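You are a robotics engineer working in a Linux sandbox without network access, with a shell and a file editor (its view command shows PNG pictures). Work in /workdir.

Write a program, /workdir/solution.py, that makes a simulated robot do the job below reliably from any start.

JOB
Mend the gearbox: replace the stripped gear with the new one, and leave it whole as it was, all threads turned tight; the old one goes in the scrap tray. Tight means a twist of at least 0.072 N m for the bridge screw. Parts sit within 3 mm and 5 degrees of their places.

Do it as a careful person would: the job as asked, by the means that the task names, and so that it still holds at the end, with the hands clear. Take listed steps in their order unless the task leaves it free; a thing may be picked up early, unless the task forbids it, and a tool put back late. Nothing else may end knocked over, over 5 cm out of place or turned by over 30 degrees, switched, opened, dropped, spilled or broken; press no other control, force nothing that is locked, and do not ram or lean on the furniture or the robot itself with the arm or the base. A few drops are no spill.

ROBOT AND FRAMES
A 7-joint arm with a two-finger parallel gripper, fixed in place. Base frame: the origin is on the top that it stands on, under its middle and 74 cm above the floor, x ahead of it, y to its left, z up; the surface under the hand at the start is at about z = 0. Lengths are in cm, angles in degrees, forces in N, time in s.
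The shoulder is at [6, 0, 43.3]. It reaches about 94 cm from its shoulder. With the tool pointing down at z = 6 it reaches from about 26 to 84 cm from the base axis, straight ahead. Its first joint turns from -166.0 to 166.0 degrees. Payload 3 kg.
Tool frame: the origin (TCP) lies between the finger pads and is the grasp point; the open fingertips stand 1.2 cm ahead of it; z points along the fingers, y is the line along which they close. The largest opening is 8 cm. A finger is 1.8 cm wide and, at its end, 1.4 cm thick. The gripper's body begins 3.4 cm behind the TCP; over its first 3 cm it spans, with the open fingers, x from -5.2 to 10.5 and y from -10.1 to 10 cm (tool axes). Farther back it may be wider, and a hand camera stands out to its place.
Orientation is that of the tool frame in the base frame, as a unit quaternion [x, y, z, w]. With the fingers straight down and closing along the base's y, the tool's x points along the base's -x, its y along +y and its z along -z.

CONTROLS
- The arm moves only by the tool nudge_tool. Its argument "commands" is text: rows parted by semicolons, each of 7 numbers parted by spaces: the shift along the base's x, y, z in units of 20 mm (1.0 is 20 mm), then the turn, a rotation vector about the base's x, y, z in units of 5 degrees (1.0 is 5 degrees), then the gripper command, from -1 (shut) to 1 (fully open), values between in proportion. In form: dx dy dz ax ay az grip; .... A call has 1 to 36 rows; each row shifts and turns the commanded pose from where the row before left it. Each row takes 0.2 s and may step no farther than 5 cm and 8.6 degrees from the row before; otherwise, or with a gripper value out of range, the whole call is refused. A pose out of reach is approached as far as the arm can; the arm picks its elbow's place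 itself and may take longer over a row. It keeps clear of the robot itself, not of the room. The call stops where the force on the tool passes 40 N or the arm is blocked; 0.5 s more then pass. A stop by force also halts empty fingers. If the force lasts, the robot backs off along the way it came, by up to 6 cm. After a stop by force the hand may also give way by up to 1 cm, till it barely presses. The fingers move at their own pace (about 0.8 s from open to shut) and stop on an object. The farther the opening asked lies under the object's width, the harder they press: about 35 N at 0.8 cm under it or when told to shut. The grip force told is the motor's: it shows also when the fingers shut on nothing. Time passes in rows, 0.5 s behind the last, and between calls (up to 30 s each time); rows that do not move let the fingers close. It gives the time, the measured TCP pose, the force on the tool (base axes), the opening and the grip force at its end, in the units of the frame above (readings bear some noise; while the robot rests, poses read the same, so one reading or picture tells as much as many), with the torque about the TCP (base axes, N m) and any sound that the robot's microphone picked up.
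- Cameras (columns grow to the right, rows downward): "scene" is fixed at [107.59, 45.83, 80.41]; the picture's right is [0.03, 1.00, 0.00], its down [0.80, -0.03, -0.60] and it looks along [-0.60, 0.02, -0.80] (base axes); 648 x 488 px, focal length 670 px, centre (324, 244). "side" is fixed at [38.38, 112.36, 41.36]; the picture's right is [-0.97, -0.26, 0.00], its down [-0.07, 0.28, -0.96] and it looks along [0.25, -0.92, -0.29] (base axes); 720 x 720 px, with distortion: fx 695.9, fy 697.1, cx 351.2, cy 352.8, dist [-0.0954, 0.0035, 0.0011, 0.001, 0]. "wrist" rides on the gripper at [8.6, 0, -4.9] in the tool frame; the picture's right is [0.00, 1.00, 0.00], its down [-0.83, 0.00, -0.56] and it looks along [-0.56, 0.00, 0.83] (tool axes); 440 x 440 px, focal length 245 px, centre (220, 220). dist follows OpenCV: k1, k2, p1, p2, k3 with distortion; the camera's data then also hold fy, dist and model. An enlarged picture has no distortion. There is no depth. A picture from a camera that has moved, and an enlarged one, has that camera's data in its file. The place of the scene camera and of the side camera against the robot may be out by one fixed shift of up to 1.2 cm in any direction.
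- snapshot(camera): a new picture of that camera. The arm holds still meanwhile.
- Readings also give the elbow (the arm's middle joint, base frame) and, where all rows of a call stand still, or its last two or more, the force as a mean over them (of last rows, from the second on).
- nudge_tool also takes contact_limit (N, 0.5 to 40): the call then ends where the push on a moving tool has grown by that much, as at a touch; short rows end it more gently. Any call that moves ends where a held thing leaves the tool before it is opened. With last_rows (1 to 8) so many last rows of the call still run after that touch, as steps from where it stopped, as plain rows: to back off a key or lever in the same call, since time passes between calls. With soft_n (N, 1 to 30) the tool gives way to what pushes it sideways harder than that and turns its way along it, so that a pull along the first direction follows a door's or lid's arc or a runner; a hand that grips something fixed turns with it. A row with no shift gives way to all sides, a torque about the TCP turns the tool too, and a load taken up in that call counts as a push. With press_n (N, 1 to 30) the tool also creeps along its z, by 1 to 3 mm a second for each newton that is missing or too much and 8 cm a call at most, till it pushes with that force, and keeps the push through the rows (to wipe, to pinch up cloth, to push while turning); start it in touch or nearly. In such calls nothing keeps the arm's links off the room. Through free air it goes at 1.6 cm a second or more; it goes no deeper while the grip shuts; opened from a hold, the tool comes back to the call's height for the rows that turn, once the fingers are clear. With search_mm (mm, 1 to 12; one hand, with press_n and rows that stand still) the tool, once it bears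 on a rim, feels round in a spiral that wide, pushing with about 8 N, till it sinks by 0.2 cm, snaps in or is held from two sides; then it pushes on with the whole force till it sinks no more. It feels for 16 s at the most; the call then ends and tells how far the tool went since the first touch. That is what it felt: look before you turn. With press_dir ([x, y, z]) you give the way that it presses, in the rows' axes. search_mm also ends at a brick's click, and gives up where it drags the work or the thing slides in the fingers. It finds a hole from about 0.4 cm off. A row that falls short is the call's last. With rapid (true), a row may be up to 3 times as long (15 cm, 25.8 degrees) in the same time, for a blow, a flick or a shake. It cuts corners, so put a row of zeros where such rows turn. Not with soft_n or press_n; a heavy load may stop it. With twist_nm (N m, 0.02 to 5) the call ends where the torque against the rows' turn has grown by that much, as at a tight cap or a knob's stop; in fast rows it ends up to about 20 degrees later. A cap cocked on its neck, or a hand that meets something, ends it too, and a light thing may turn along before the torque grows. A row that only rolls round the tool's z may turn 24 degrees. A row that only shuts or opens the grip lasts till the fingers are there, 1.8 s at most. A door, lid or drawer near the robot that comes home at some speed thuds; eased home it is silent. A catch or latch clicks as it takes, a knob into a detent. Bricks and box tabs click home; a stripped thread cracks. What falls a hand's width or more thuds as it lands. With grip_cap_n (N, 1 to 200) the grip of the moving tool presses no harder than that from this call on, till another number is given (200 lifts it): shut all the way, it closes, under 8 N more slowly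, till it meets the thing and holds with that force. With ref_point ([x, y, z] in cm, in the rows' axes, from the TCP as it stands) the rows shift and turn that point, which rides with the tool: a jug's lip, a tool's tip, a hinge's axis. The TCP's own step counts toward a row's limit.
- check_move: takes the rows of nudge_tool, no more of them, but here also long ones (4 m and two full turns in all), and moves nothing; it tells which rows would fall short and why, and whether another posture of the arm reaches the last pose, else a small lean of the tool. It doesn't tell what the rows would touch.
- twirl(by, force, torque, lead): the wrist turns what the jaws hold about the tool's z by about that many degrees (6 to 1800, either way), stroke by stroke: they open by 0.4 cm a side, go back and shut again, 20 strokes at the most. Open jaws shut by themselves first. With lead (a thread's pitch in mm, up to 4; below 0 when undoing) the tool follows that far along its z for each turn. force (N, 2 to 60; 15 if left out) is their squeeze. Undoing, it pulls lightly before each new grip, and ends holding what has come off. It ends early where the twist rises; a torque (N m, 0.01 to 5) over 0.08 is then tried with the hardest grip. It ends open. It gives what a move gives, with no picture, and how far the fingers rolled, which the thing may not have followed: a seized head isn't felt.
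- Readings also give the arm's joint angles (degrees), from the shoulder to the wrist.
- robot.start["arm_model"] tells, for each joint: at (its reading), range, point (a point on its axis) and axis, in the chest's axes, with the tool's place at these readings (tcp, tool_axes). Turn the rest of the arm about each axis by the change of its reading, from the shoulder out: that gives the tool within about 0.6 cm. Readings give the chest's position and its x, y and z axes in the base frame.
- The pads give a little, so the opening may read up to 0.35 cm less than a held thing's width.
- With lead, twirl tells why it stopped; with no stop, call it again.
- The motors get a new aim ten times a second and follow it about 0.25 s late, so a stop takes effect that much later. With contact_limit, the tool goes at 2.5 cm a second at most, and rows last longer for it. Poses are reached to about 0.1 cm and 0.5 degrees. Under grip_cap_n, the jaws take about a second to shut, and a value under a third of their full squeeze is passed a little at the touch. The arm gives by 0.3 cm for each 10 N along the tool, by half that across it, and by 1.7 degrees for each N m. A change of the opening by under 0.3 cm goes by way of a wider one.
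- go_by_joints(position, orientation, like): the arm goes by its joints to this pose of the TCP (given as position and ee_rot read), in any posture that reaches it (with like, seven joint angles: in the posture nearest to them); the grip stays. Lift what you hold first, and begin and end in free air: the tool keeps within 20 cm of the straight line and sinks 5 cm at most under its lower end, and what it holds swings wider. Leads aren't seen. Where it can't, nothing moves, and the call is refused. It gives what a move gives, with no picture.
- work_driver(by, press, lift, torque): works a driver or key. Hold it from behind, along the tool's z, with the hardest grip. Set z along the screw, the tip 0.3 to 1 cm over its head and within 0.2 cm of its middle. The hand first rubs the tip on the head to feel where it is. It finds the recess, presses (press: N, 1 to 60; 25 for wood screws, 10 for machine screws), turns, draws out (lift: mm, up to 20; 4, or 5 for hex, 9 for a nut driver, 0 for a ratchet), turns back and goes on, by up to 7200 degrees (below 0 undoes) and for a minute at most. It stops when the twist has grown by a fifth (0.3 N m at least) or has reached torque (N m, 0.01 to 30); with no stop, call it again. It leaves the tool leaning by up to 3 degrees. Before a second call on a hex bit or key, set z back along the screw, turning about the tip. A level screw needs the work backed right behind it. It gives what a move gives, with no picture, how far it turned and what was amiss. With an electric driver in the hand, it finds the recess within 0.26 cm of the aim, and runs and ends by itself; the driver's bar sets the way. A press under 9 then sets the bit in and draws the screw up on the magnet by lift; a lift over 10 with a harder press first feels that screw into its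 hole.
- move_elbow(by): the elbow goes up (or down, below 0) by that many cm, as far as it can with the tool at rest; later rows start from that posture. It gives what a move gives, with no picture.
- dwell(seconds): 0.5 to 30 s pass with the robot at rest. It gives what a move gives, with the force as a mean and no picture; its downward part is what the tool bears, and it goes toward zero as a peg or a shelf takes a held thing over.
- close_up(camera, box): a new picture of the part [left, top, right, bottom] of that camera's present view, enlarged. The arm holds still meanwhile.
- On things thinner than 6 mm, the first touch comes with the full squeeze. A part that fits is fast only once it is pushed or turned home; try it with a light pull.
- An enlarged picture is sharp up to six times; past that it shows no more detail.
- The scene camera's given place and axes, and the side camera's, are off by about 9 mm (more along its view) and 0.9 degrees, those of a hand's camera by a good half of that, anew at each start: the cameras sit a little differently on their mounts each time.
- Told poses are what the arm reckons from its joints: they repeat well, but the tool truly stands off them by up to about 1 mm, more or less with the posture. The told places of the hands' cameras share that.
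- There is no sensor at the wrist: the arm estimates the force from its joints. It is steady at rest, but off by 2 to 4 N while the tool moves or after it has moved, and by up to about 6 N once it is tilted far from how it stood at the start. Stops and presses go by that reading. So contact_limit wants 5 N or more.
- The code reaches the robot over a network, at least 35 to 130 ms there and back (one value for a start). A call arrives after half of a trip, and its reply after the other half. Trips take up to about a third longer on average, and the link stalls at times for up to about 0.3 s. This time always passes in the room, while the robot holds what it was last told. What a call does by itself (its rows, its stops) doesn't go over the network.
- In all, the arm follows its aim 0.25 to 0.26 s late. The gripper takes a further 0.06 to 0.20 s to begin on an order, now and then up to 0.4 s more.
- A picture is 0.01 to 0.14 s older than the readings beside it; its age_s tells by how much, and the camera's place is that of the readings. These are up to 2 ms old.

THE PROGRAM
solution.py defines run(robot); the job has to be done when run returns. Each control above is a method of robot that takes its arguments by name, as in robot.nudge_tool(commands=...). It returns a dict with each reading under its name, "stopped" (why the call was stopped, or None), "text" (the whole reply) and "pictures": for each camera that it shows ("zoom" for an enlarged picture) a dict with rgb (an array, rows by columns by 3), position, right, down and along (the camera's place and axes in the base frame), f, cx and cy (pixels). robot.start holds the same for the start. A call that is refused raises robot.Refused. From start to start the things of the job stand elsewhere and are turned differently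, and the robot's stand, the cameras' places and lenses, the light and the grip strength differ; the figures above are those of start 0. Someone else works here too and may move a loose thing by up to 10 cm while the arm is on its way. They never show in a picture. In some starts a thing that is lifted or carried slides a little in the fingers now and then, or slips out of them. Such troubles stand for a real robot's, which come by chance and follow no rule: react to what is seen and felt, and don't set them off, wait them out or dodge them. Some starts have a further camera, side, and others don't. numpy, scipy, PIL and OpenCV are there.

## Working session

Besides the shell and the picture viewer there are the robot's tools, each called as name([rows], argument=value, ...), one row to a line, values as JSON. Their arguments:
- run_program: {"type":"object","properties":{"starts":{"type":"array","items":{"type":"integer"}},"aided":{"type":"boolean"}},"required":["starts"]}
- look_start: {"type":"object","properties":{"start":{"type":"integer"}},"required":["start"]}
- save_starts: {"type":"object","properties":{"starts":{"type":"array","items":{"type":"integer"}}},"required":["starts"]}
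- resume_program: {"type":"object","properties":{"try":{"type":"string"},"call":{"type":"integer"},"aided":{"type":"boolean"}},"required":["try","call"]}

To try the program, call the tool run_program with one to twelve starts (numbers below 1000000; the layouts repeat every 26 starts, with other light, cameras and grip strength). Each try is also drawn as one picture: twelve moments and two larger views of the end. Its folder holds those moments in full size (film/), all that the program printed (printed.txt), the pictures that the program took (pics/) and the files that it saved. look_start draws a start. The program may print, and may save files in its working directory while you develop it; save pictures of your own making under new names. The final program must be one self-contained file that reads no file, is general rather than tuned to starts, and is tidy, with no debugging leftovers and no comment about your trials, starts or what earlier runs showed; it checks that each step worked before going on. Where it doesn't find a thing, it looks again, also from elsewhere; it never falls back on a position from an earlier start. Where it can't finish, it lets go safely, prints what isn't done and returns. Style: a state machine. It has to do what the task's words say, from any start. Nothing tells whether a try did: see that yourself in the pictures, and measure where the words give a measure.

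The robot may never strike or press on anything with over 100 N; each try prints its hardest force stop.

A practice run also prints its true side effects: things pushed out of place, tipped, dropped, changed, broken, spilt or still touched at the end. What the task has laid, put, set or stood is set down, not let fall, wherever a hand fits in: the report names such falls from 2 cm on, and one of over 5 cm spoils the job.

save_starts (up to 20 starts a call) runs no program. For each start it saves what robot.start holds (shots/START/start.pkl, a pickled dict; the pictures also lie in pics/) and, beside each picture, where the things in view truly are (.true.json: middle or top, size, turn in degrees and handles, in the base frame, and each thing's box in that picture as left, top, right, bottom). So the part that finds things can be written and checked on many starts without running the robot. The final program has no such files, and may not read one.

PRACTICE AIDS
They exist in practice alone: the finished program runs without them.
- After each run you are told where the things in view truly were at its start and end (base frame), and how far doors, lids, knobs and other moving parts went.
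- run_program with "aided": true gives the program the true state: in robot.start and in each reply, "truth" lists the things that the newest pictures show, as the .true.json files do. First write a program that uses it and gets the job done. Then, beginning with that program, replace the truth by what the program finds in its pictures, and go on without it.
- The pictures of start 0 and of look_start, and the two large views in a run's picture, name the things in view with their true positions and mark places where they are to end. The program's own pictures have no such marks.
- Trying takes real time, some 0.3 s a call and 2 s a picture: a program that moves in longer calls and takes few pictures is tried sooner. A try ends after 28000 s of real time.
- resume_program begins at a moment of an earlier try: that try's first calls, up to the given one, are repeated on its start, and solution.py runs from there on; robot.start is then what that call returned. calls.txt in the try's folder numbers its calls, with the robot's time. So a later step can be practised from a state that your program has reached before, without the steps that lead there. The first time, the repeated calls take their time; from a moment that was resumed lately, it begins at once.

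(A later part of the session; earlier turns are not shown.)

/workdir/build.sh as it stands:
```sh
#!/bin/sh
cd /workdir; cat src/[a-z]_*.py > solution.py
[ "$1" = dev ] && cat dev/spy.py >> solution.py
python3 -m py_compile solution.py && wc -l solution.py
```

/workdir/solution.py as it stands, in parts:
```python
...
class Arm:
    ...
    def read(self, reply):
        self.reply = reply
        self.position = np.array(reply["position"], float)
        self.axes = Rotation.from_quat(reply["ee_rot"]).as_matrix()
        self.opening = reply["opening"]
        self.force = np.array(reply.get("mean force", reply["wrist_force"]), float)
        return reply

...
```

```bash
cd /workdir && cat dev/spy.py; grep -n "tighten" runs/076_start254/log.txt | cut -c1-230 | tail -70
```

```text
# ======== development only ========
import pickle, sys, traceback
class Spy:
    def __init__(s, r):
        s._r=r; s.start=r.start; s.Refused=r.Refused; s.f=open('log.txt','w',buffering=1); s.n=0; s.job=None; s.T={}; s.t=0; s.pics={}; s.carries={}; s.rng=np.random.default_rng(int(abs(r.start['pictures']['wrist']['rgb'].astype(int).sum())))
    def __getattr__(s,name):
        fn=getattr(s._r,name)
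        def call(**kw):
            s.n+=1
            who='/'.join(f.name for f in traceback.extract_stack()[-8:-1] if f.name not in('run','send','move','call','wrapped','<genexpr>','<module>','_run_code','run_path','_run_module_as_main','_run_module_code'))
            drop=False
            if name=='nudge_tool' and s.job.part and who.endswith('bring/travel'):
                k=s.job.part.name.split()[0]; s.carries[k]=s.carries.get(k,0)+1
                if s.state in INJECT:
                    rows=[[float(x) for x in r.split()] for r in kw['commands'].split(';')]; fr=INJECT.pop(s.state)
                    i=int((s.rng.uniform(*fr) if type(fr) is tuple else fr)*len(rows)); out=rows[:i]
                    for r_ in (rows[i:]+[[0]*7]*2)[:2]: out.append(r_[:6]+[min(1,s.job.part.width/4-1+0.5)])
                    out+=[[0]*6+[-1]]*3; kw['commands']='; '.join(' '.join(map(str,r_)) for r_ in out); drop=True; print('INJECT',k,i,'of',len(rows),'call',s.n)
            try:
                r=fn(**kw)
                if drop: r['stopped']='injected: left the tool'
            except s.Refused as e:
                s.f.write(f'{s.n} {who} REFUSED {e}\n'); print('REFUSED',who,e); raise
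            o=f"{s.n} {who} "
            if 'position' in r:
                s.t=r['time']; P=Pose(r['position'],Rotation.from_quat(r['ee_rot']).as_matrix())
                G=s.job.gearbox if s.job and s.job.gearbox else Pose.level((0,0,0),0)
                o+=f"t{s.t:.0f} p{np.round(G.local(r['position']),2).tolist()} h{attitude(P.axes)[0]:.0f} e{r['elbow'][2]:.0f} j{r['joint angles'][0]-bearing(P.origin-SHOULDER):.0f},{r['joint angles'][1]:.0f} o{r['opening']} F{np.round(r.get('mean force',r['wrist_force'])).astype(int).tolist()}"
                if r['stopped']: o+=' STOP '+r['stopped'][:70]
                if 'out of reach' in r['text']: o+=' REACH'
                if 'search_mm' in kw: o+=' TEXT '+r['text'].split('chest')[-1].replace('\n',' ')[60:400]
                if r.get('sound'): o+=' SOUND '+str(r['sound'])
                seen={}
                for t in r.get('truth',[]):
                    if 'centre' not in t or 'yaw' not in t or 'tilt' not in t: continue
                    k=t['name']
                    if k=='bridge screw': k='screw%d'%(G.local(t['centre'])[0]>0)
                    if k in seen: k+='b'
                    seen[k]=1
                    now=(t['centre'],t['yaw'],t['tilt'])
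                    if s.T.get(k,now)!=now:
                        o+=f" |{k.split()[0]} {np.round(G.local(t['centre']),1).tolist()} y{t['yaw']:.0f} t{t['tilt']}"
                        if s.job.part and s.job.part.name.split()[0]==k.split()[0]: o+=f" in{np.round(P.local(t['centre']),2).tolist()}"
                    s.T[k]=now
            else:
                o+=name; s.pics[s.n]=dict(pic=list(r['pictures'].values())[0],who=who,truth=r.get('truth'),tool=(s.job.arm.position,s.job.arm.axes),mount=s.job.eye.mount,shift=s.job.eye.shift,part=s.job.part and s.job.part.name,grip=s.job.grip and (s.job.grip.origin,s.job.grip.axes),gearbox=s.job.gearbox and (s.job.gearbox.origin,s.job.gearbox.axes))
            s.f.write(o+'\n')
            return r
        return call
def _state(job):
    g=job.gearbox
    return dict(g=g and (g.origin.tolist(),g.axes.tolist()),mount=job.eye.mount.tolist(),shift=job.eye.shift.tolist(),screws=[(s.place.tolist(),s.seated) for s in job.screws],
       mounted=[p.name for p in job.mounted],flags=[(0,bool(s.tight)) for s in job.screws],by={p.name:float(y) for p,y in job.last_yaw.items()},pinion=float(job.pinion))
def run(robot):
    if RESUME:
        st=dict(robot.dwell(seconds=0.5)); st['pictures']=robot.snapshot(camera='wrist')['pictures']; robot.start=st
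    spy=Spy(robot); job=Job(spy); spy.job=job
    def hook(name):
        fn=getattr(Job,name)
        def wrapped(self):
            spy.state=name; spy.f.write(f'== {name} call {spy.n} t {spy.t} STATE {_state(job)}\n'); return fn(self)
        wrapped.__name__=name; setattr(Job,name,wrapped)
    for name in STATES: hook(name)
    spy.job=job
    for name in ('bring','release'):
        def mk(fn,name):
            def w(self,*a,**k):
                if name=='release': self.eye.look(self.arm.position+2*self.arm.axes[:,2],4.0)
                r=fn(self,*a,**k)
                if name=='bring': self.eye.look(self.arm.position+2*self.arm.axes[:,2],4.0)
                return r
            w.__name__='_'; return w
        if INHAND: setattr(Job,name,mk(getattr(Job,name),name))
    if RESUME:
        R=RESUME; job.gearbox=Pose(*R['g']); job.eye.mount=np.array(R['mount']); job.eye.shift=np.array(R['shift'])
        job.mounted={p for p in (BRIDGE,BRASS,OLD,NEW) if p.name in R['mounted']}; job.last_yaw={p:R['by'][p.name] for p in (BRIDGE,BRASS,OLD,NEW) if type(R['by']) is dict and p.name in R['by']}; job.pinion=R['pinion']
        for (p,z),(fr,ti) in zip(R['screws'],R['flags']):
            s=Screw(np.array(p)); s.seated=z; s.tight=ti; job.screws.append(s)
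        first=getattr(Job,R['state']); Job.find_gearbox=lambda self: getattr(self,R['state'])
    try: job.run()
    finally:
        print('t',spy.t,'calls',spy.n); pickle.dump(spy.pics,open('pics.pkl','wb'))
STATES='find_gearbox loosen_screws remove_bridge remove_brass_gear scrap_old_gear fit_new_gear fit_brass_gear fit_bridge tighten_screws finish'.split()
INHAND=False
INJECT={}
RESUME=None
233:223 tighten_screws/screw_in t647 p[7.9, 0.05, 9.28] h125 e62 j29,42 o0.75 F[-1, 0, 3] |screw1 [7.8, -0.0, 7.6] y-170 t0
234:224 tighten_screws/screw_in/pinch t653 p[7.93, 0.07, 9.28] h45 e62 j-29,42 o0.75 F[-1, 1, 2]
235:225 tighten_screws/screw_in t656 p[7.88, 0.05, 9.29] h125 e62 j29,42 o0.75 F[0, -2, 2] |screw1 [7.8, -0.0, 7.6] y-171 t0
236:226 tighten_screws/screw_in/let_go_of_screw t658 p[7.9, 0.03, 10.29] h125 e63 j29,40 o1.85 F[1, -1, 0]
237:227 tighten_screws/screw_in/feel_head/touch/travel t664 p[7.97, 0.05, 10.87] h-45 e64 j-8,35 o0.0 F[0, 1, 2]
239:229 tighten_screws/screw_in/feel_head/touch t667 p[7.94, 0.08, 10.54] h-45 e64 j-7,36 o0.0 F[1, -1, 1]
240:230 tighten_screws/tighten/travel t670 p[-7.85, 0.06, 10.57] h-76 e63 j-2,39 o0.0 F[-1, -1, 1]
241:231 tighten_screws/tighten/press_head t671 p[-7.86, 0.07, 9.83] h-76 e62 j-2,40 o0.0 F[0, -1, 1]
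242:232 tighten_screws/tighten/press_head t672 p[-7.85, 0.07, 9.84] h-76 e62 j-2,40 o0.0 F[0, -1, 1]
243:233 tighten_screws/tighten/press_head t673 p[-7.85, 0.07, 9.84] h-76 e62 j-2,40 o0.0 F[0, -1, 1]
244:234 tighten_screws/tighten/press_head t675 p[-7.85, -0.01, 9.58] h-76 e62 j-0,40 o0.0 F[-4, -3, 12]
245:235 tighten_screws/tighten/press_head t677 p[-7.88, -0.05, 9.57] h-76 e62 j-1,40 o0.0 F[-6, -2, 27]
246:236 tighten_screws/tighten/press_head t679 p[-7.88, -0.08, 9.57] h-76 e62 j-1,40 o0.0 F[-4, -2, 32]
247:237 tighten_screws/tighten/press_head t680 p[-7.89, -0.08, 9.57] h-76 e62 j-1,40 o0.0 F[-1, -2, 33]
248:238 tighten_screws/tighten t684 p[-8.18, -0.05, 9.57] h-146 e62 j14,42 o0.0 F[0, -8, 32] |screw0 [-8.0, 0.1, 7.6] y90 t0
249:239 tighten_screws/tighten t685 p[-7.71, 0.31, 9.92] h-146 e62 j14,41 o0.0 F[-1, 0, 2]
250:240 tighten_screws/tighten/press_head t686 p[-7.86, 0.07, 9.83] h-146 e62 j14,41 o0.0 F[-2, 0, 2]
251:241 tighten_screws/tighten/press_head t687 p[-7.88, 0.1, 9.87] h-76 e62 j0,40 o0.0 F[1, -1, 1]
252:242 tighten_screws/tighten/press_head/settle t688 p[-7.84, -0.05, 9.82] h-76 e62 j0,40 o0.0 F[1, -1, 1]
253:243 tighten_screws/tighten/press_head t689 p[-7.86, 0.02, 9.83] h-76 e62 j0,40 o0.0 F[1, -2, 1]
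254:244 tighten_screws/tighten/press_head t691 p[-7.91, -0.06, 9.6] h-76 e62 j0,40 o0.0 F[-4, -4, 12]
255:245 tighten_screws/tighten/press_head t693 p[-7.93, -0.1, 9.59] h-76 e62 j0,40 o0.0 F[-8, -6, 26]
256:246 tighten_screws/tighten/press_head t695 p[-7.94, -0.11, 9.59] h-76 e62 j0,40 o0.0 F[-3, -2, 30]
257:247 tighten_screws/tighten/press_head t696 p[-7.94, -0.11, 9.54] h-76 e62 j0,40 o0.0 F[-5, -3, 34]
258:248 tighten_screws/tighten/press_head t698 p[-7.94, -0.12, 9.54] h-76 e62 j0,40 o0.0 F[0, -3, 35]
259:249 tighten_screws/tighten t701 p[-8.15, -0.01, 9.55] h-146 e62 j15,42 o0.0 F[1, -8, 36] |screw0 [-8.0, 0.1, 7.6] y88 t0
260:250 tighten_screws/tighten t702 p[-7.64, 0.43, 9.89] h-146 e62 j15,40 o0.0 F[-2, 0, 0]
261:251 tighten_screws/tighten/press_head t703 p[-7.86, 0.07, 9.86] h-146 e62 j15,41 o0.0 F[-2, -1, 1]
262:252 tighten_screws/tighten/press_head t704 p[-7.79, -0.03, 9.82] h-75 e62 j1,40 o0.0 F[0, -2, 4]
263:253 tighten_screws/tighten/press_head/settle t705 p[-7.86, 0.06, 9.91] h-76 e62 j1,40 o0.0 F[-1, -2, 3]
264:254 tighten_screws/tighten/press_head t706 p[-7.86, 0.06, 9.91] h-76 e62 j1,40 o0.0 F[-1, -2, 4]
265:255 tighten_screws/tighten/press_head t709 p[-7.91, -0.03, 9.58] h-76 e62 j1,40 o0.0 F[-6, -4, 15]
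266:256 tighten_screws/tighten/press_head t711 p[-7.92, -0.07, 9.57] h-76 e62 j1,40 o0.0 F[-7, -6, 29]
267:257 tighten_screws/tighten/press_head t712 p[-7.92, -0.08, 9.57] h-76 e62 j1,40 o0.0 F[-5, -3, 34]
268:258 tighten_screws/tighten/press_head t714 p[-7.93, -0.08, 9.56] h-76 e62 j1,40 o0.0 F[-3, -3, 35]
269:259 tighten_screws/tighten/press_head t715 p[-7.93, -0.08, 9.56] h-76 e62 j1,40 o0.0 F[-1, -2, 36]
270:260 tighten_screws/tighten t718 p[-8.18, 0.01, 9.55] h-146 e61 j16,42 o0.0 F[-1, -5, 34] |screw0 [-8.0, 0.1, 7.6] y87 t0
271:261 tighten_screws/tighten t720 p[-7.69, 0.45, 9.98] h-146 e62 j16,41 o0.0 F[1, 0, 2]
272:262 tighten_screws/tighten/travel t723 p[7.91, 0.03, 10.61] h-60 e64 j-1,35 o0.0 F[0, 0, 2]
273:263 tighten_screws/tighten/press_head t724 p[7.92, 0.04, 9.84] h-60 e64 j-1,36 o0.0 F[0, 0, 2]
274:264 tighten_screws/tighten/press_head t725 p[7.92, 0.04, 9.86] h-60 e64 j-1,36 o0.0 F[0, 0, 2]
275:265 tighten_screws/tighten/press_head t726 p[7.92, 0.04, 9.86] h-60 e64 j-1,36 o0.0 F[0, 0, 2]
276:266 tighten_screws/tighten/press_head t728 p[7.91, -0.0, 9.58] h-60 e64 j-1,37 o0.0 F[-5, -4, 14]
277:267 tighten_screws/tighten/press_head t730 p[7.9, -0.04, 9.57] h-60 e64 j-1,37 o0.0 F[-5, -5, 29]
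278:268 tighten_screws/tighten/press_head t732 p[7.9, -0.05, 9.57] h-60 e64 j-2,37 o0.0 F[-4, -4, 32]
279:269 tighten_screws/tighten/press_head t733 p[7.91, -0.05, 9.57] h-60 e64 j-1,37 o0.0 F[-3, -3, 34]
280:270 tighten_screws/tighten/press_head t735 p[7.9, -0.05, 9.57] h-60 e64 j-2,37 o0.0 F[-2, -2, 34]
281:271 tighten_screws/tighten t738 p[7.65, 0.02, 9.55] h-130 e63 j13,38 o0.0 F[2, -3, 35] |screw1 [7.8, -0.0, 7.6] y-173 t0
282:272 tighten_screws/tighten t739 p[7.92, 0.48, 9.97] h-130 e64 j14,37 o0.0 F[1, 0, -1]
283:273 tighten_screws/tighten/press_head t740 p[7.9, 0.14, 9.85] h-130 e64 j14,37 o0.0 F[1, 0, 0]
284:274 tighten_screws/tighten/press_head t742 p[7.97, 0.07, 9.87] h-60 e64 j-2,36 o0.0 F[0, -1, 0]
285:275 tighten_screws/tighten/press_head/settle t742 p[7.83, 0.03, 9.86] h-60 e64 j-0,36 o0.0 F[0, -1, 0]
286:276 tighten_screws/tighten/press_head t744 p[7.85, 0.02, 9.87] h-61 e64 j-0,36 o0.0 F[0, -1, 0]
287:277 tighten_screws/tighten/press_head t746 p[7.84, -0.02, 9.6] h-61 e64 j-0,37 o0.0 F[-4, -5, 12]
288:278 tighten_screws/tighten/press_head t748 p[7.84, -0.05, 9.59] h-61 e64 j-0,37 o0.0 F[-4, -4, 25]
289:279 tighten_screws/tighten/press_head t749 p[7.84, -0.07, 9.59] h-61 e64 j-0,37 o0.0 F[-3, -6, 31]
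290:280 tighten_screws/tighten/press_head t751 p[7.86, -0.08, 9.55] h-61 e64 j-0,37 o0.0 F[-3, -4, 34]
291:281 tighten_screws/tighten/press_head t752 p[7.86, -0.08, 9.55] h-61 e64 j-0,37 o0.0 F[-1, -2, 33]
292:282 tighten_screws/tighten t756 p[7.62, -0.01, 9.57] h-130 e63 j14,38 o0.0 F[-1, -5, 34] |screw1 [7.8, -0.0, 7.6] y-175 t0
293:283 tighten_screws/tighten t757 p[7.88, 0.4, 10.0] h-130 e64 j15,37 o0.0 F[0, -1, -2]
294:284 tighten_screws/tighten/press_head t758 p[7.87, 0.05, 9.92] h-130 e64 j15,37 o0.0 F[0, -2, -1]
295:285 tighten_screws/tighten/press_head t759 p[7.87, 0.05, 9.91] h-60 e64 j1,36 o0.0 F[1, 0, 1]
296:286 tighten_screws/tighten/press_head t760 p[7.86, 0.06, 9.93] h-60 e64 j1,36 o0.0 F[0, -1, 1]
297:287 tighten_screws/tighten/press_head t762 p[7.87, 0.01, 9.59] h-60 e64 j1,37 o0.0 F[-3, -4, 11]
298:288 tighten_screws/tighten/press_head t764 p[7.85, -0.03, 9.58] h-60 e64 j0,37 o0.0 F[-6, -6, 27]
299:289 tighten_screws/tighten/press_head t766 p[7.83, -0.06, 9.56] h-60 e64 j0,37 o0.0 F[-3, -6, 30]
300:290 tighten_screws/tighten/press_head t768 p[7.83, -0.07, 9.56] h-60 e64 j0,37 o0.0 F[-2, -4, 34]
301:291 tighten_screws/tighten/press_head t769 p[7.82, -0.08, 9.56] h-60 e64 j-0,37 o0.0 F[0, -2, 34]
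302:292 tighten_screws/tighten t772 p[7.64, 0.03, 9.57] h-130 e63 j15,38 o0.0 F[0, -5, 37] |screw1 [7.8, -0.0, 7.6] y-176 t0
303:293 tighten_screws/tighten t774 p[7.88, 0.51, 10.0] h-130 e64 j16,37 o0.0 F[2, 0, 0]
```

```bash
cd /workdir && python - <<'E'
import re
s=open('dev/spy.py').read()
if "' M'" not in s:
    s=s.replace("                if r['stopped']: o+=' STOP '","                if 'tighten' in who: o+=' M'+str(np.round(r['moment'],3).tolist())\n                if r['stopped']: o+=' STOP '")
open('dev/spy.py','w').write(s)
E
tail -4 dev/spy.py; ./build.sh dev; tail -3 solution.py
```

```text
STATES='find_gearbox loosen_screws remove_bridge remove_brass_gear scrap_old_gear fit_new_gear fit_brass_gear fit_bridge tighten_screws finish'.split()
INHAND=False
INJECT={}
RESUME=None
1519 solution.py
INHAND=False
INJECT={}
RESUME=None
```

run_program(starts=[1012,1013,1014,1015,1016,1017,1018,1019,1020,1021,1022,1023])

```text
start 1012: the program ran to its end; ended at 772 s after 301 calls; force stops 0; side effects: none; picture: runs/078_start1012/film.png
truly, at the start (base frame, cm): steel pinion middle [60.0, 44.7, 5.8], turned 135.0 degrees; new gear middle [79.9, 35.3, 1.6], turned 33.0 degrees; brass gear middle [54.6, 50.1, 6.3], turned 135.0 degrees; bridge plate middle [57.3, 47.4, 7.7], turned 135.0 degrees; bridge screw middle [62.9, 41.8, 7.6], turned 135.0 degrees; bridge screw middle [51.7, 53.0, 7.6], turned 135.0 degrees; stripped gear middle [57.1, 47.2, 5.8], turned 135.0 degrees; scrap top [67.7, 26.0, 0.4], turned 41.0 degrees; leaflet middle [40.7, 22.4, 13.3], turned 138.0 degrees
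truly, at the end (base frame, cm): steel pinion middle [60.0, 44.7, 5.8], turned 135.0 degrees; new gear middle [57.3, 47.4, 5.8], turned -16.0 degrees; brass gear middle [54.6, 50.1, 6.3], turned 135.0 degrees; bridge plate middle [57.3, 47.4, 7.7], turned 135.0 degrees; bridge screw middle [62.9, 41.8, 7.6], turned 179.0 degrees; bridge screw middle [51.7, 53.0, 7.6], turned -178.0 degrees; stripped gear middle [67.6, 25.6, 2.0], turned 104.0 degrees; scrap top [67.7, 26.0, 0.4], turned 41.0 degrees; leaflet middle [40.7, 22.4, 13.3], turned 138.0 degrees; scrap tray middle [67.7, 26.0, 1.4], turned 41.0 degrees
The gearbox is mended.
t 772.2 calls 301

start 1013: the program ran to its end; ended at 770 s after 303 calls; force stops 0; side effects: none; picture: runs/078_start1013/film.png
truly, at the start (base frame, cm): steel pinion middle [60.0, 30.5, 5.8], turned 135.0 degrees; new gear middle [68.9, 32.3, 1.6], turned -97.0 degrees; brass gear middle [54.6, 35.9, 6.3], turned 135.0 degrees; bridge plate middle [57.3, 33.2, 7.7], turned 135.0 degrees; bridge screw middle [62.9, 27.6, 7.6], turned 135.0 degrees; bridge screw middle [51.7, 38.8, 7.6], turned 135.0 degrees; stripped gear middle [57.1, 33.1, 5.8], turned 135.0 degrees; scrap top [73.0, 15.4, 0.4], turned 88.0 degrees; leaflet middle [35.1, 14.2, 13.3], turned 133.0 degrees; scrap tray middle [73.0, 15.4, 1.4], turned 88.0 degrees; cross screwdriver middle [43.3, 50.7, 1.5], turned -155.0 degrees
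truly, at the end (base frame, cm): steel pinion middle [60.0, 30.5, 5.8], turned 135.0 degrees; new gear middle [57.3, 33.2, 5.8], turned 163.0 degrees; brass gear middle [54.6, 35.9, 6.3], turned 136.0 degrees; bridge plate middle [57.3, 33.3, 7.7], turned 135.0 degrees; bridge screw middle [62.9, 27.6, 7.6], turned -180.0 degrees; bridge screw middle [51.7, 38.8, 7.6], turned -175.0 degrees; stripped gear middle [73.3, 15.0, 2.0], turned 162.0 degrees; scrap top [73.0, 15.4, 0.4], turned 88.0 degrees; leaflet middle [35.1, 14.2, 13.3], turned 133.0 degrees; cross screwdriver middle [43.3, 50.7, 1.5], turned -155.0 degrees; scrap tray middle [73.0, 15.4, 1.4], turned 88.0 degrees
The gearbox is mended.
t 769.7 calls 303

start 1014: the program ran to its end; ended at 791 s after 306 calls; force stops 0; side effects: none; picture: runs/078_start1014/film.png
truly, at the start (base frame, cm): steel pinion middle [60.0, 44.7, 5.8], turned 135.0 degrees; new gear middle [73.4, 45.5, 1.6], turned 70.0 degrees; brass gear middle [54.6, 50.1, 6.3], turned 135.0 degrees; bridge plate middle [57.3, 47.4, 7.7], turned 135.0 degrees; bridge screw middle [62.9, 41.8, 7.6], turned 135.0 degrees; bridge screw middle [51.7, 53.0, 7.6], turned 135.0 degrees; stripped gear middle [57.1, 47.2, 5.8], turned 135.0 degrees; scrap top [63.3, 29.6, 0.4], turned 76.0 degrees; leaflet middle [36.4, 15.6, 13.3], turned 150.0 degrees; cross screwdriver middle [43.1, 57.0, 1.5], turned -112.0 degrees; scrap tray middle [63.3, 29.6, 1.4], turned 76.0 degrees
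truly, at the end (base frame, cm): steel pinion middle [60.0, 44.7, 5.8], turned 135.0 degrees; new gear middle [57.3, 47.4, 5.8], turned -46.0 degrees; brass gear middle [54.6, 50.1, 6.3], turned -142.0 degrees; bridge plate middle [57.3, 47.4, 7.7], turned 135.0 degrees; bridge screw middle [62.9, 41.8, 7.6], turned -179.0 degrees; bridge screw middle [51.7, 53.0, 7.6], turned 180.0 degrees; stripped gear middle [63.3, 29.1, 2.0], turned 137.0 degrees; scrap top [63.3, 29.6, 0.4], turned 76.0 degrees; leaflet middle [36.4, 15.6, 13.3], turned 150.0 degrees; scrap tray middle [63.3, 29.6, 1.4], turned 76.0 degrees; cross screwdriver middle [43.1, 57.0, 1.5], turned -112.0 degrees
The gearbox is mended.
t 791.1 calls 306

start 1015: the program ran to its end; ended at 809 s after 312 calls; force stops 0; side effects: none; picture: runs/078_start1015/film.png
truly, at the start (base frame, cm): steel pinion middle [63.5, 34.1, 5.8], turned 135.0 degrees; new gear middle [82.6, 23.7, 1.6], turned 38.0 degrees; brass gear middle [58.1, 39.5, 6.3], turned 135.0 degrees; bridge plate middle [60.8, 36.8, 7.7], turned 135.0 degrees; bridge screw middle [66.4, 31.2, 7.6], turned 135.0 degrees; bridge screw middle [55.2, 42.4, 7.6], turned 135.0 degrees; stripped gear middle [60.7, 36.6, 5.8], turned 135.0 degrees; scrap top [62.1, 18.2, 0.4], turned -170.0 degrees; label printer power switch middle [49.4, -36.4, 16.9], turned to 0.0 degrees (shut 0.0, open 90.0); label roll middle [67.2, -24.7, 13.5], turned 135.0 degrees; label printer print key middle [51.8, -40.0, 16.7], slid to -0.0 (shut 0.0, open 0.2); leaflet middle [39.8, 11.5, 13.3], turned 133.0 degrees; label printer lid middle [42.5, -51.6, 23.8], turned to -0.0 degrees (shut 0.0, open 100.0)
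truly, at the end (base frame, cm): steel pinion middle [63.5, 34.1, 5.8], turned 135.0 degrees; new gear middle [60.8, 36.7, 5.8], turned -17.0 degrees; brass gear middle [58.1, 39.5, 6.3], turned 135.0 degrees; bridge plate middle [60.8, 36.8, 7.7], turned 135.0 degrees; bridge screw middle [66.4, 31.2, 7.6], turned 177.0 degrees; bridge screw middle [55.2, 42.4, 7.6], turned -176.0 degrees; stripped gear middle [61.9, 17.9, 2.0], turned 98.0 degrees; scrap top [62.1, 18.2, 0.4], turned -170.0 degrees; leaflet middle [39.8, 11.5, 13.3], turned 133.0 degrees; scrap tray middle [62.1, 18.2, 1.4], turned -170.0 degrees; cross screwdriver middle [48.9, 56.2, 1.5], turned -122.0 degrees
truly, parts that move: label printer power switch turns from 0 (shut) to 90 (open) degrees: 0 at the start, 0 to 0 on the way, 0 at the end; label printer print key slides from 0 (shut) to 2 (open) mm: -0 at the start, -0 to -0 on the way, -0 at the end; label printer lid turns from 0 (shut) to 100 (open) degrees: -0 at the start, -0 to -0 on the way, -0 at the end
The gearbox is mended.
t 808.3 calls 312

start 1016: the program ran to its end; ended at 787 s after 309 calls; force stops 0; side effects: none; picture: runs/078_start1016/film.png
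truly, at the start (base frame, cm): steel pinion middle [52.9, 37.6, 5.8], turned 135.0 degrees; new gear middle [74.2, 32.3, 1.6], turned -7.0 degrees; brass gear middle [47.5, 43.0, 6.3], turned 135.0 degrees; bridge plate middle [50.2, 40.3, 7.7], turned 135.0 degrees; bridge screw middle [55.8, 34.7, 7.6], turned 135.0 degrees; bridge screw middle [44.6, 45.9, 7.6], turned 135.0 degrees; stripped gear middle [50.0, 40.1, 5.8], turned 135.0 degrees; scrap top [64.4, 18.3, 0.4], turned 135.0 degrees; label roll middle [56.6, -21.2, 13.5], turned 135.0 degrees; leaflet middle [33.5, 14.6, 13.3], turned 124.0 degrees; scrap tray middle [64.4, 18.3, 1.4], turned 135.0 degrees
truly, at the end (base frame, cm): steel pinion middle [52.9, 37.6, 5.8], turned 133.0 degrees; new gear middle [50.2, 40.3, 5.8], turned -56.0 degrees; brass gear middle [47.5, 43.0, 6.3], turned 140.0 degrees; bridge plate middle [50.2, 40.4, 7.7], turned 135.0 degrees; bridge screw middle [55.8, 34.7, 7.6], turned -173.0 degrees; bridge screw middle [44.6, 45.9, 7.6], turned 97.0 degrees; stripped gear middle [64.6, 18.3, 2.0], turned -8.0 degrees; scrap top [64.4, 18.3, 0.4], turned 135.0 degrees; leaflet middle [33.5, 14.6, 13.3], turned 124.0 degrees; cross screwdriver middle [32.7, 50.7, 1.5], turned -107.0 degrees; scrap tray middle [64.4, 18.3, 1.4], turned 135.0 degrees
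The gearbox is mended.
t 786.3 calls 309

start 1017: the program ran to its end; ended at 807 s after 324 calls; force stops 1, the hardest at 40 N; side effects: none; picture: runs/078_start1017/film.png
truly, at the start (base frame, cm): steel pinion middle [45.8, 37.6, 5.8], turned 135.0 degrees; new gear middle [66.1, 35.8, 1.6], turned -7.0 degrees; brass gear middle [40.4, 43.0, 6.3], turned 135.0 degrees; bridge plate middle [43.1, 40.3, 7.7], turned 135.0 degrees; bridge screw middle [48.7, 34.7, 7.6], turned 135.0 degrees; bridge screw middle [37.5, 45.9, 7.6], turned 135.0 degrees; stripped gear middle [43.0, 40.1, 5.8], turned 135.0 degrees; scrap top [56.1, 20.4, 0.4], turned -3.0 degrees; leaflet middle [24.6, 20.1, 13.3], turned 134.0 degrees; scrap tray middle [56.1, 20.4, 1.4], turned -3.0 degrees; label roll middle [49.5, -21.2, 13.5], turned 135.0 degrees
truly, at the end (base frame, cm): steel pinion middle [45.8, 37.6, 5.8], turned 135.0 degrees; new gear middle [43.2, 40.3, 5.8], turned -74.0 degrees; brass gear middle [40.5, 43.0, 6.3], turned 135.0 degrees; bridge plate middle [43.2, 40.3, 7.7], turned 135.0 degrees; bridge screw middle [48.7, 34.7, 7.6], turned 179.0 degrees; bridge screw middle [37.5, 45.9, 7.6], turned 178.0 degrees; stripped gear middle [56.3, 20.0, 2.0], turned 132.0 degrees; scrap top [56.1, 20.4, 0.4], turned -3.0 degrees; leaflet middle [24.6, 20.1, 13.3], turned 134.0 degrees; cross screwdriver middle [31.3, 51.3, 1.5], turned -135.0 degrees; scrap tray middle [56.1, 20.4, 1.4], turned -3.0 degrees
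fit_brass_gear: the fingers have missed the brass gear
The gearbox is mended.
t 806.8 calls 324

start 1018: the program ran to its end; ended at 865 s after 341 calls; force stops 1, the hardest at 40 N; side effects: none; picture: runs/078_start1018/film.png
truly, at the start (base frame, cm): steel pinion middle [52.9, 37.6, 5.8], turned 135.0 degrees; new gear middle [79.3, 38.5, 1.6], turned 25.0 degrees; brass gear middle [47.5, 43.0, 6.3], turned 135.0 degrees; bridge plate middle [50.2, 40.3, 7.7], turned 135.0 degrees; bridge screw middle [55.8, 34.7, 7.6], turned 135.0 degrees; bridge screw middle [44.6, 45.9, 7.6], turned 135.0 degrees; stripped gear middle [50.0, 40.1, 5.8], turned 135.0 degrees; scrap top [72.5, 26.2, 0.4], turned -50.0 degrees; leaflet middle [27.7, 24.2, 13.3], turned 139.0 degrees; scrap tray middle [72.5, 26.2, 1.4], turned -50.0 degrees; cross screwdriver middle [32.5, 57.9, 1.5], turned -127.0 degrees
truly, at the end (base frame, cm): steel pinion middle [52.9, 37.6, 5.8], turned 132.0 degrees; new gear middle [50.2, 40.3, 5.8], turned -44.0 degrees; brass gear middle [47.5, 43.0, 6.3], turned 135.0 degrees; bridge plate middle [50.3, 40.3, 7.7], turned 135.0 degrees; bridge screw middle [55.8, 34.7, 7.6], turned 171.0 degrees; bridge screw middle [44.6, 45.9, 7.6], turned 104.0 degrees; stripped gear middle [72.9, 26.3, 2.0], turned -14.0 degrees; scrap top [72.5, 26.2, 0.4], turned -50.0 degrees; leaflet middle [27.7, 24.2, 13.3], turned 139.0 degrees; cross screwdriver middle [32.5, 57.9, 1.5], turned -127.0 degrees
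fit_new_gear: the fingers have missed the new gear
fit_new_gear: the fingers have missed the new gear
The gearbox is mended.
t 864.8 calls 341

start 1019: the program ran to its end; ended at 811 s after 322 calls; force stops 0; side effects: none; picture: runs/078_start1019/film.png
truly, at the start (base frame, cm): steel pinion middle [45.8, 51.8, 5.8], turned 135.0 degrees; new gear middle [43.8, 65.3, 1.6], turned 6.0 degrees; brass gear middle [40.4, 57.1, 6.3], turned 135.0 degrees; bridge plate middle [43.1, 54.4, 7.7], turned 135.0 degrees; stripped gear middle [43.0, 54.3, 5.8], turned 135.0 degrees; scrap top [71.1, 46.8, 0.4], turned 23.0 degrees; leaflet middle [18.0, 31.9, 13.3], turned 123.0 degrees
truly, at the end (base frame, cm): steel pinion middle [45.8, 51.7, 5.8], turned 136.0 degrees; new gear middle [43.1, 54.4, 5.8], turned -73.0 degrees; brass gear middle [40.5, 57.1, 6.3], turned 133.0 degrees; bridge plate middle [43.2, 54.5, 7.7], turned 135.0 degrees; bridge screw middle [48.7, 48.9, 7.6], turned 101.0 degrees; bridge screw middle [37.5, 60.0, 7.6], turned 178.0 degrees; stripped gear middle [69.9, 45.6, 2.0], turned -159.0 degrees; scrap top [71.1, 46.8, 0.4], turned 23.0 degrees; leaflet middle [18.0, 31.9, 13.3], turned 123.0 degrees
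The gearbox is mended.
t 811.0 calls 322

start 1020: the program ran to its end; ended at 810 s after 302 calls; force stops 0; side effects: none; picture: runs/078_start1020/film.png
truly, at the start (base frame, cm): steel pinion middle [52.9, 37.6, 5.8], turned 135.0 degrees; new gear middle [70.8, 39.0, 1.6], turned 15.0 degrees; brass gear middle [47.5, 43.0, 6.3], turned 135.0 degrees; bridge plate middle [50.2, 40.3, 7.7], turned 135.0 degrees; bridge screw middle [55.8, 34.7, 7.6], turned 135.0 degrees; bridge screw middle [44.6, 45.9, 7.6], turned 135.0 degrees; stripped gear middle [50.0, 40.1, 5.8], turned 135.0 degrees; scrap top [65.1, 25.2, 0.4], turned 130.0 degrees; leaflet middle [24.9, 23.2, 13.3], turned 124.0 degrees; cross screwdriver middle [36.6, 52.7, 1.5], turned -125.0 degrees
truly, at the end (base frame, cm): steel pinion middle [52.9, 37.6, 5.8], turned 135.0 degrees; new gear middle [50.2, 40.3, 5.8], turned -73.0 degrees; brass gear middle [47.5, 43.0, 6.3], turned -45.0 degrees; bridge plate middle [50.2, 40.4, 7.7], turned 135.0 degrees; bridge screw middle [55.8, 34.7, 7.6], turned 94.0 degrees; bridge screw middle [44.6, 45.9, 7.6], turned 88.0 degrees; stripped gear middle [65.3, 25.0, 2.0], turned 133.0 degrees; scrap top [65.1, 25.2, 0.4], turned 130.0 degrees; leaflet middle [24.9, 23.2, 13.3], turned 124.0 degrees; cross screwdriver middle [36.6, 52.7, 1.5], turned -125.0 degrees; scrap tray middle [65.1, 25.2, 1.4], turned 130.0 degrees
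The gearbox is mended.
t 810.0 calls 302

start 1021: the program ran to its end; ended at 822 s after 321 calls; force stops 0; side effects: none; picture: runs/078_start1021/film.png
truly, at the start (base frame, cm): steel pinion middle [60.0, 44.7, 5.8], turned 135.0 degrees; new gear middle [67.2, 49.1, 1.6], turned -72.0 degrees; brass gear middle [54.6, 50.1, 6.3], turned 135.0 degrees; bridge plate middle [57.3, 47.4, 7.7], turned 135.0 degrees; bridge screw middle [62.9, 41.8, 7.6], turned 135.0 degrees; bridge screw middle [51.7, 53.0, 7.6], turned 135.0 degrees; stripped gear middle [57.1, 47.2, 5.8], turned 135.0 degrees; scrap top [78.6, 37.2, 0.4], turned 135.0 degrees; leaflet middle [37.4, 26.6, 13.3], turned 137.0 degrees; label roll middle [63.6, -14.1, 13.5], turned 135.0 degrees; label printer power switch middle [45.9, -25.8, 16.9], turned to 0.0 degrees (shut 0.0, open 90.0)
truly, at the end (base frame, cm): steel pinion middle [60.0, 44.7, 5.8], turned 134.0 degrees; new gear middle [57.3, 47.3, 5.8], turned -167.0 degrees; brass gear middle [54.6, 50.1, 6.3], turned 37.0 degrees; bridge plate middle [57.3, 47.4, 7.7], turned 135.0 degrees; bridge screw middle [62.9, 41.8, 7.6], turned 176.0 degrees; bridge screw middle [51.7, 53.0, 7.6], turned -180.0 degrees; stripped gear middle [77.4, 36.0, 2.0], turned -153.0 degrees; scrap top [78.6, 37.2, 0.4], turned 135.0 degrees; leaflet middle [37.4, 26.6, 13.3], turned 137.0 degrees; cross screwdriver middle [38.4, 60.2, 1.5], turned -112.0 degrees
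truly, parts that move: label printer power switch turns from 0 (shut) to 90 (open) degrees: 0 at the start, 0 to 0 on the way, 0 at the end
fit_brass_gear: the brass gear has slipped out
The gearbox is mended.
t 821.7 calls 321

start 1022: the program ran to its end; ended at 781 s after 303 calls; force stops 0; side effects: none; picture: runs/078_start1022/film.png
truly, at the start (base frame, cm): steel pinion middle [63.5, 41.2, 5.8], turned 135.0 degrees; new gear middle [78.0, 41.8, 1.6], turned 127.0 degrees; brass gear middle [58.1, 46.5, 6.3], turned 135.0 degrees; bridge plate middle [60.8, 43.8, 7.7], turned 135.0 degrees; bridge screw middle [66.4, 38.3, 7.6], turned 135.0 degrees; bridge screw middle [55.2, 49.4, 7.6], turned 135.0 degrees; stripped gear middle [60.7, 43.7, 5.8], turned 135.0 degrees; scrap top [75.3, 25.8, 0.4], turned -89.0 degrees; leaflet middle [40.7, 20.6, 13.3], turned 126.0 degrees
truly, at the end (base frame, cm): steel pinion middle [63.5, 41.2, 5.8], turned 135.0 degrees; new gear middle [60.8, 43.8, 5.8], turned 81.0 degrees; brass gear middle [58.1, 46.5, 6.3], turned 133.0 degrees; bridge plate middle [60.9, 43.8, 7.7], turned 135.0 degrees; bridge screw middle [66.4, 38.3, 7.6], turned -178.0 degrees; bridge screw middle [55.2, 49.4, 7.6], turned 178.0 degrees; stripped gear middle [75.5, 25.2, 2.0], turned 135.0 degrees; scrap top [75.3, 25.8, 0.4], turned -89.0 degrees; leaflet middle [40.7, 20.6, 13.3], turned 126.0 degrees; scrap tray middle [75.3, 25.8, 1.4], turned -89.0 degrees
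The gearbox is mended.
t 780.3 calls 303

start 1023: the program ran to its end; ended at 800 s after 304 calls; force stops 0; side effects: none; picture: runs/078_start1023/film.png
truly, at the start (base frame, cm): steel pinion middle [67.0, 37.6, 5.8], turned 135.0 degrees; new gear middle [69.7, 45.6, 1.6], turned -125.0 degrees; brass gear middle [61.7, 43.0, 6.3], turned 135.0 degrees; bridge plate middle [64.3, 40.3, 7.7], turned 135.0 degrees; bridge screw middle [69.9, 34.7, 7.6], turned 135.0 degrees; bridge screw middle [58.8, 45.9, 7.6], turned 135.0 degrees; stripped gear middle [64.2, 40.1, 5.8], turned 135.0 degrees; scrap top [73.1, 14.6, 0.4], turned 121.0 degrees; leaflet middle [46.9, 13.5, 13.3], turned 134.0 degrees; cross screwdriver middle [45.4, 47.6, 1.5], turned -120.0 degrees; scrap tray middle [73.1, 14.6, 1.4], turned 121.0 degrees
truly, at the end (base frame, cm): steel pinion middle [67.0, 37.6, 5.8], turned 134.0 degrees; new gear middle [64.4, 40.3, 5.8], turned 136.0 degrees; brass gear middle [61.7, 43.0, 6.3], turned 135.0 degrees; bridge plate middle [64.4, 40.3, 7.7], turned 135.0 degrees; bridge screw middle [69.9, 34.7, 7.6], turned 108.0 degrees; bridge screw middle [58.8, 45.9, 7.6], turned -175.0 degrees; stripped gear middle [73.2, 14.1, 2.0], turned 177.0 degrees; scrap top [73.1, 14.6, 0.4], turned 121.0 degrees; leaflet middle [46.9, 13.5, 13.3], turned 134.0 degrees; cross screwdriver middle [45.4, 47.6, 1.5], turned -120.0 degrees; scrap tray middle [73.1, 14.6, 1.4], turned 121.0 degrees
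The gearbox is mended.
t 799.9 calls 304
```

```bash
cd /workdir && ./build.sh >/dev/null; python - <<'E'
import re,glob,ast,numpy as np
allv=[]
for d in sorted(glob.glob('runs/078_*')):
    L=[l for l in open(d+'/log.txt') if ' M[' in l]
    out=[]
    for i,l in enumerate(L):
        if re.match(r'\d+ tighten_screws/tighten t',l) and 'press_head' in L[i-1]:
            M=[ast.literal_eval(re.search(r' M(\[.*?\])',x).group(1)) for x in (L[i-1],l,L[i+1])]
            out.append((M[0][2],M[1][2],M[2][2]))
    print(d[-4:],' '.join(f'{a:.3f}/{b:.3f}/{c:.3f}' for a,b,c in out))
E
grep -h -B3 -A3 "STOP stopped in row.*40\|passed\|the force on the tool pass" runs/078_start1017/log.txt runs/078_start1018/log.txt | cut -c1-220 | head -40; sed -n '/== fit_new_gear/,/== fit_brass/p' runs/078_start1018/log.txt | cut -c1-200
```

```text
1012 0.010/0.100/0.010 0.120/-0.030/-0.080 -0.060/0.060/-0.070 0.090/-0.010/-0.030 0.010/0.070/-0.130 0.060/0.000/0.010
1013 0.070/-0.030/-0.030 0.000/0.020/-0.080 0.010/0.180/-0.110 -0.030/0.060/-0.040 0.100/-0.030/-0.110 0.120/0.200/0.110
1014 -0.030/-0.090/-0.240 -0.080/-0.090/-0.200 -0.040/-0.040/-0.220 -0.010/-0.110/-0.290 -0.130/0.060/-0.230 0.010/0.060/-0.140
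1015 0.040/0.130/0.080 0.000/0.220/0.040 0.050/0.000/0.070 0.100/-0.020/0.110 0.030/0.210/0.200 0.090/0.220/0.200
1016 -0.050/-0.030/-0.020 -0.170/0.030/-0.130 0.030/-0.080/-0.200 -0.170/-0.120/-0.200 -0.060/-0.060/-0.150 -0.170/-0.060/-0.100
1017 0.280/0.150/-0.060 0.060/-0.030/0.130 0.210/0.170/0.080 0.190/0.240/0.070 0.140/0.250/0.040 0.120/0.230/0.100 0.190/0.220/0.140
1018 0.050/0.010/-0.050 -0.090/0.080/-0.140 0.120/-0.060/-0.010 -0.060/-0.140/0.050 0.150/-0.020/-0.110 0.020/-0.120/0.010
1019 -0.070/-0.040/-0.090 0.090/-0.160/-0.180 0.180/-0.090/-0.120 -0.080/0.010/-0.130 -0.150/-0.050/-0.050 -0.090/-0.070/-0.060
1020 0.070/0.070/-0.060 0.030/0.200/-0.010 0.130/0.170/0.060 0.140/0.110/-0.020 0.050/0.120/-0.060 0.240/0.090/-0.040
1021 0.320/0.190/0.230 0.160/-0.020/-0.270 0.180/0.220/-0.010 -0.070/0.180/0.030 0.260/0.070/-0.130 0.300/0.230/0.210
1022 0.120/0.150/0.170 0.160/0.150/0.080 0.030/0.250/0.110 0.190/0.040/0.010 0.150/0.270/0.170 0.220/0.230/0.060
1023 0.140/0.270/0.180 0.160/0.200/0.030 0.210/0.230/0.010 0.230/0.240/0.120 0.220/0.220/0.220 0.160/0.150/0.110
260 tighten_screws/tighten/press_head t705 p[-7.92, 0.01, 9.63] h-61 e64 j-10,37 o0.0 F[-5, -2, 13] M[-0.02, 0.06, 0.19]
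261 tighten_screws/tighten/press_head t706 p[-7.93, -0.04, 9.62] h-61 e64 j-10,37 o0.0 F[-7, -4, 26] M[-0.1, 0.05, 0.21]
262 tighten_screws/tighten/press_head t708 p[-7.93, -0.05, 9.62] h-61 e64 j-10,37 o0.0 F[-5, -3, 31] M[-0.08, 0.03, 0.24]
263 tighten_screws/tighten/press_head t709 p[-7.94, -0.05, 9.63] h-61 e64 j-10,37 o0.0 F[-3, -2, 33] M[0.1, 0.08, 0.06] STOP stopped in row 4: the force on the tool passed its limit at 40 N (the 
264 tighten_screws/tighten t710 p[-7.95, -0.04, 9.94] h-61 e64 j-10,37 o0.0 F[0, 0, 1] M[0.17, 0.1, -0.03]
265 tighten_screws/tighten/press_head t711 p[-7.93, 0.08, 9.8] h-61 e64 j-10,37 o0.0 F[0, 0, 1] M[0.1, 0.08, 0.13]
266 tighten_screws/tighten/press_head t712 p[-7.93, 0.06, 9.82] h-61 e64 j-10,37 o0.0 F[0, 0, 1] M[0.08, 0.05, 0.1]
--
244 tighten_screws/screw_in t638 p[-7.94, 0.0, 9.27] h119 e60 j19,45 o0.75 F[2, -1, 2] M[-0.15, -0.31, -0.26]
245 tighten_screws/screw_in/let_go_of_screw t639 p[-7.87, 0.06, 10.22] h120 e61 j20,44 o1.75 F[0, 1, 0] M[-0.05, -0.07, 0.01]
246 tighten_screws/screw_in/feel_head/touch/travel t646 p[-7.86, 0.05, 10.81] h-45 e61 j-16,42 o0.0 F[0, 1, 1] M[-0.03, -0.18, 0.02]
247 screw_in/feel_head/touch/lower t648 p[-7.86, 0.0, 9.56] h-45 e61 j-16,44 o0.0 F[0, 0, 0] STOP stopped in row 6: the force on the tool passed its limit at 40 N (the 
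248 tighten_screws/screw_in/feel_head/touch t649 p[-7.85, 0.01, 10.63] h-45 e61 j-16,42 o0.0 F[-2, -1, -1] M[-0.11, -0.37, -0.02]
249 tighten_screws/screw_in/feel_head/touch/travel t651 p[7.89, 0.05, 10.88] h-45 e62 j-18,42 o0.0 F[-2, 2, 2] M[-0.36, -0.34, -0.02]
250 screw_in/feel_head/touch/lower t653 p[7.9, -0.05, 10.06] h-45 e61 j-17,43 o0.0 F[-2, 0, 3] STOP stopped in row 6: the force on the tool changed by as much as was aske
== fit_new_gear call 133 t 367.8 STATE {'g': ([50.143412891669385, 40.298570082154015, 0.0], [[-0.7073060406559504, -0.7069074655509048, 0.0], [0.7069074655509048, -0.7073060406559504, 0.0], [0.0, 0.0
134 fit_new_gear/fetch/lay_flat/find/survey/overlook/look close_up
135 fit_new_gear/fetch/lay_flat/find/sightings/look close_up
136 fit_new_gear/fetch/lay_flat/find/sightings/look close_up
137 lay_flat/find/sightings/inspect/travel/swing t374 p[-19.86, -13.72, 26.01] h28 e61 j-8,42 o7.97 F[-4, 0, 1]
138 lay_flat/find/sightings/inspect/travel t376 p[-19.86, -13.77, 14.01] h28 e54 j-7,56 o7.97 F[-3, 0, 0]
139 fit_new_gear/fetch/lay_flat/find/sightings/inspect/look close_up
140 fit_new_gear/fetch/pick_loose/pick/travel t380 p[-21.65, -18.98, 6.85] h13 e42 j-1,78 o3.1 F[-1, 0, 2]
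141 fetch/pick_loose/pick/lower t383 p[-21.65, -18.96, 3.81] h13 e38 j-0,84 o3.1 F[-2, 1, 1]
142 fit_new_gear/fetch/pick_loose/pick/grasp t385 p[-21.65, -18.96, 3.81] h13 e38 j-0,84 o0.0 F[-2, 1, 1]
143 fetch/pick_loose/pick/grasp t387 p[-21.65, -18.96, 3.81] h13 e38 j-0,84 o3.1 F[-2, 1, 1]
144 free_hand t389 p[-21.63, -18.98, 12.96] h13 e48 j-0,68 o3.9 F[-2, 0, 2]
== fit_new_gear call 144 t 389.1 STATE {'g': ([50.143412891669385, 40.298570082154015, 0.0], [[-0.7073060406559504, -0.7069074655509048, 0.0], [0.7069074655509048, -0.7073060406559504, 0.0], [0.0, 0.0
145 fetch/lay_flat/find/survey/overlook t391 p[-21.63, -18.96, 33.97] h13 e59 j-1,47 o8.0 F[-2, 0, 2]
146 fetch/lay_flat/find/survey/overlook/swing t394 p[0.44, 10.42, 35.99] h42 e76 j6,-10 o8.0 F[-1, 1, 1]
147 fit_new_gear/fetch/lay_flat/find/survey/overlook/look close_up
148 fit_new_gear/fetch/lay_flat/find/sightings/look close_up
149 fit_new_gear/fetch/lay_flat/find/sightings/look close_up
150 lay_flat/find/sightings/inspect/travel/swing t400 p[-14.47, -13.39, 25.96] h32 e63 j-9,39 o8.0 F[-1, 0, 2]
151 lay_flat/find/sightings/inspect/travel t402 p[-14.54, -13.42, 14.06] h32 e56 j-8,53 o8.0 F[0, 1, 3]
152 fit_new_gear/fetch/lay_flat/find/sightings/inspect/look close_up
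153 fit_new_gear/fetch/pick_loose/pick/travel t406 p[-16.12, -18.88, 6.77] h12 e44 j0,75 o3.1 F[-3, -1, 1]
154 fetch/pick_loose/pick/lower t409 p[-16.07, -18.87, 3.73] h12 e40 j0,81 o3.1 F[-2, 0, 1]
155 fit_new_gear/fetch/pick_loose/pick/grasp t412 p[-16.08, -18.87, 3.74] h12 e40 j0,81 o1.4 F[-2, 0, 1]
156 fit_new_gear/fetch/pick_loose/pick t413 p[-16.11, -18.86, 4.3] h12 e41 j0,79 o1.4 F[-1, 0, 0]
157 fit_new_gear/fit_gear/insert/bring/travel t416 p[0.29, -0.15, 13.07] h-63 e62 j25,42 o1.35 F[0, 1, 0]
158 fit_new_gear/fit_gear/insert/lower t420 p[0.39, -0.13, 9.16] h-63 e59 j24,47 o1.35 F[-2, 0, 2] STOP stopped in row 16: the force on the tool changed by as much as was ask
159 fit_new_gear/fit_gear/release t422 p[0.33, -0.08, 9.13] h-63 e59 j24,47 o2.15 F[-2, 1, 1]
160 fit_new_gear/fit_gear/lower t424 p[0.27, -0.11, 8.31] h-63 e59 j24,48 o2.15 F[0, 0, 0] STOP stopped in row 6: the force on the tool changed by as much as was aske
161 fit_new_gear/fit_gear/grasp t426 p[0.35, -0.1, 8.61] h-63 e59 j24,47 o0.78 F[-1, 0, 3]
162 fit_new_gear/fit_gear/grasp t428 p[0.27, -0.07, 8.51] h-63 e59 j24,48 o3.08 F[0, 1, 2]
163 free_hand t430 p[0.32, -0.06, 13.07] h-63 e62 j25,41 o3.88 F[0, -1, -1]
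== fit_new_gear call 163 t 429.7 STATE {'g': ([50.143412891669385, 40.298570082154015, 0.0], [[-0.7073060406559504, -0.7069074655509048, 0.0], [0.7069074655509048, -0.7073060406559504, 0.0], [0.0, 0.0
164 fetch/lay_flat/find/survey/overlook t432 p[0.29, -0.06, 34.01] h-62 e71 j29,19 o8.0 F[0, -1, 0]
165 fetch/lay_flat/find/survey/overlook/swing t435 p[0.52, 10.43, 36.07] h43 e76 j9,-10 o8.0 F[-1, 2, 2]
166 fit_new_gear/fetch/lay_flat/find/survey/overlook/look close_up
167 fit_new_gear/fetch/lay_flat/find/sightings/look close_up
168 fetch/lay_flat/find/survey/overlook t438 p[0.51, 10.43, 36.05] h43 e76 j9,-10 o8.0 F[-1, 2, 2]
169 fetch/lay_flat/find/survey/overlook/swing t439 p[-13.21, 3.99, 36.03] h29 e74 j4,3 o8.0 F[-2, 2, 2]
170 fit_new_gear/fetch/lay_flat/find/survey/overlook/look close_up
171 fit_new_gear/fetch/lay_flat/find/sightings/look close_up
172 fit_new_gear/fetch/lay_flat/find/sightings/look close_up
173 fetch/lay_flat/find/survey/overlook t443 p[-13.17, 3.99, 36.02] h29 e74 j4,3 o8.0 F[-2, 2, 2]
174 fetch/lay_flat/find/survey/overlook/swing t445 p[13.98, 4.22, 36.05] h56 e75 j-11,1 o8.0 F[-2, 1, 1]
175 fit_new_gear/fetch/lay_flat/find/survey/overlook/look close_up
176 fit_new_gear/fetch/pick/travel/swing t448 p[-0.02, 0.02, 25.99] h-45 e70 j-0,21 o8.0 F[0, 1, 0]
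177 fit_new_gear/fetch/pick/travel t450 p[0.02, -0.06, 10.73] h-45 e62 j-1,40 o3.08 F[-2, 2, 2]
178 fit_new_gear/fetch/pick/lower t453 p[0.07, -0.06, 7.76] h-45 e60 j-2,44 o3.08 F[0, -1, 1]
179 fit_new_gear/fetch/pick/grasp t456 p[0.07, -0.05, 7.75] h-45 e60 j-2,44 o1.5 F[-1, -1, 1]
180 fit_new_gear/fetch/pick t459 p[0.17, -0.1, 12.4] h-45 e63 j-2,38 o1.5 F[-1, 0, 1]
181 fit_new_gear/fit_gear/insert/bring/travel t460 p[0.16, -0.1, 12.8] h-45 e63 j-2,37 o1.5 F[-2, 1, 0]
182 insert/bring/travel/settle t460 p[0.02, -0.02, 12.88] h-45 e64 j-2,37 o1.5 F[-1, 1, -1]
183 fit_new_gear/fit_gear/insert/lower t465 p[0.05, 0.0, 7.72] h-45 e60 j-2,44 o1.5 F[-2, -1, 6]
184 fit_new_gear/fit_gear/release t467 p[0.05, 0.02, 7.76] h-45 e60 j-1,44 o2.2 F[-1, 0, 2]
185 fit_new_gear/fit_gear/lower t468 p[0.05, -0.04, 7.49] h-45 e60 j-1,45 o2.2 F[-1, -1, 5]
== fit_brass_gear call 185 t 468.5 STATE {'g': ([50.143412891669385, 40.298570082154015, 0.0], [[-0.7073060406559504, -0.7069074655509048, 0.0], [0.7069074655509048, -0.7073060406559504, 0.0], [0.0, 0
```

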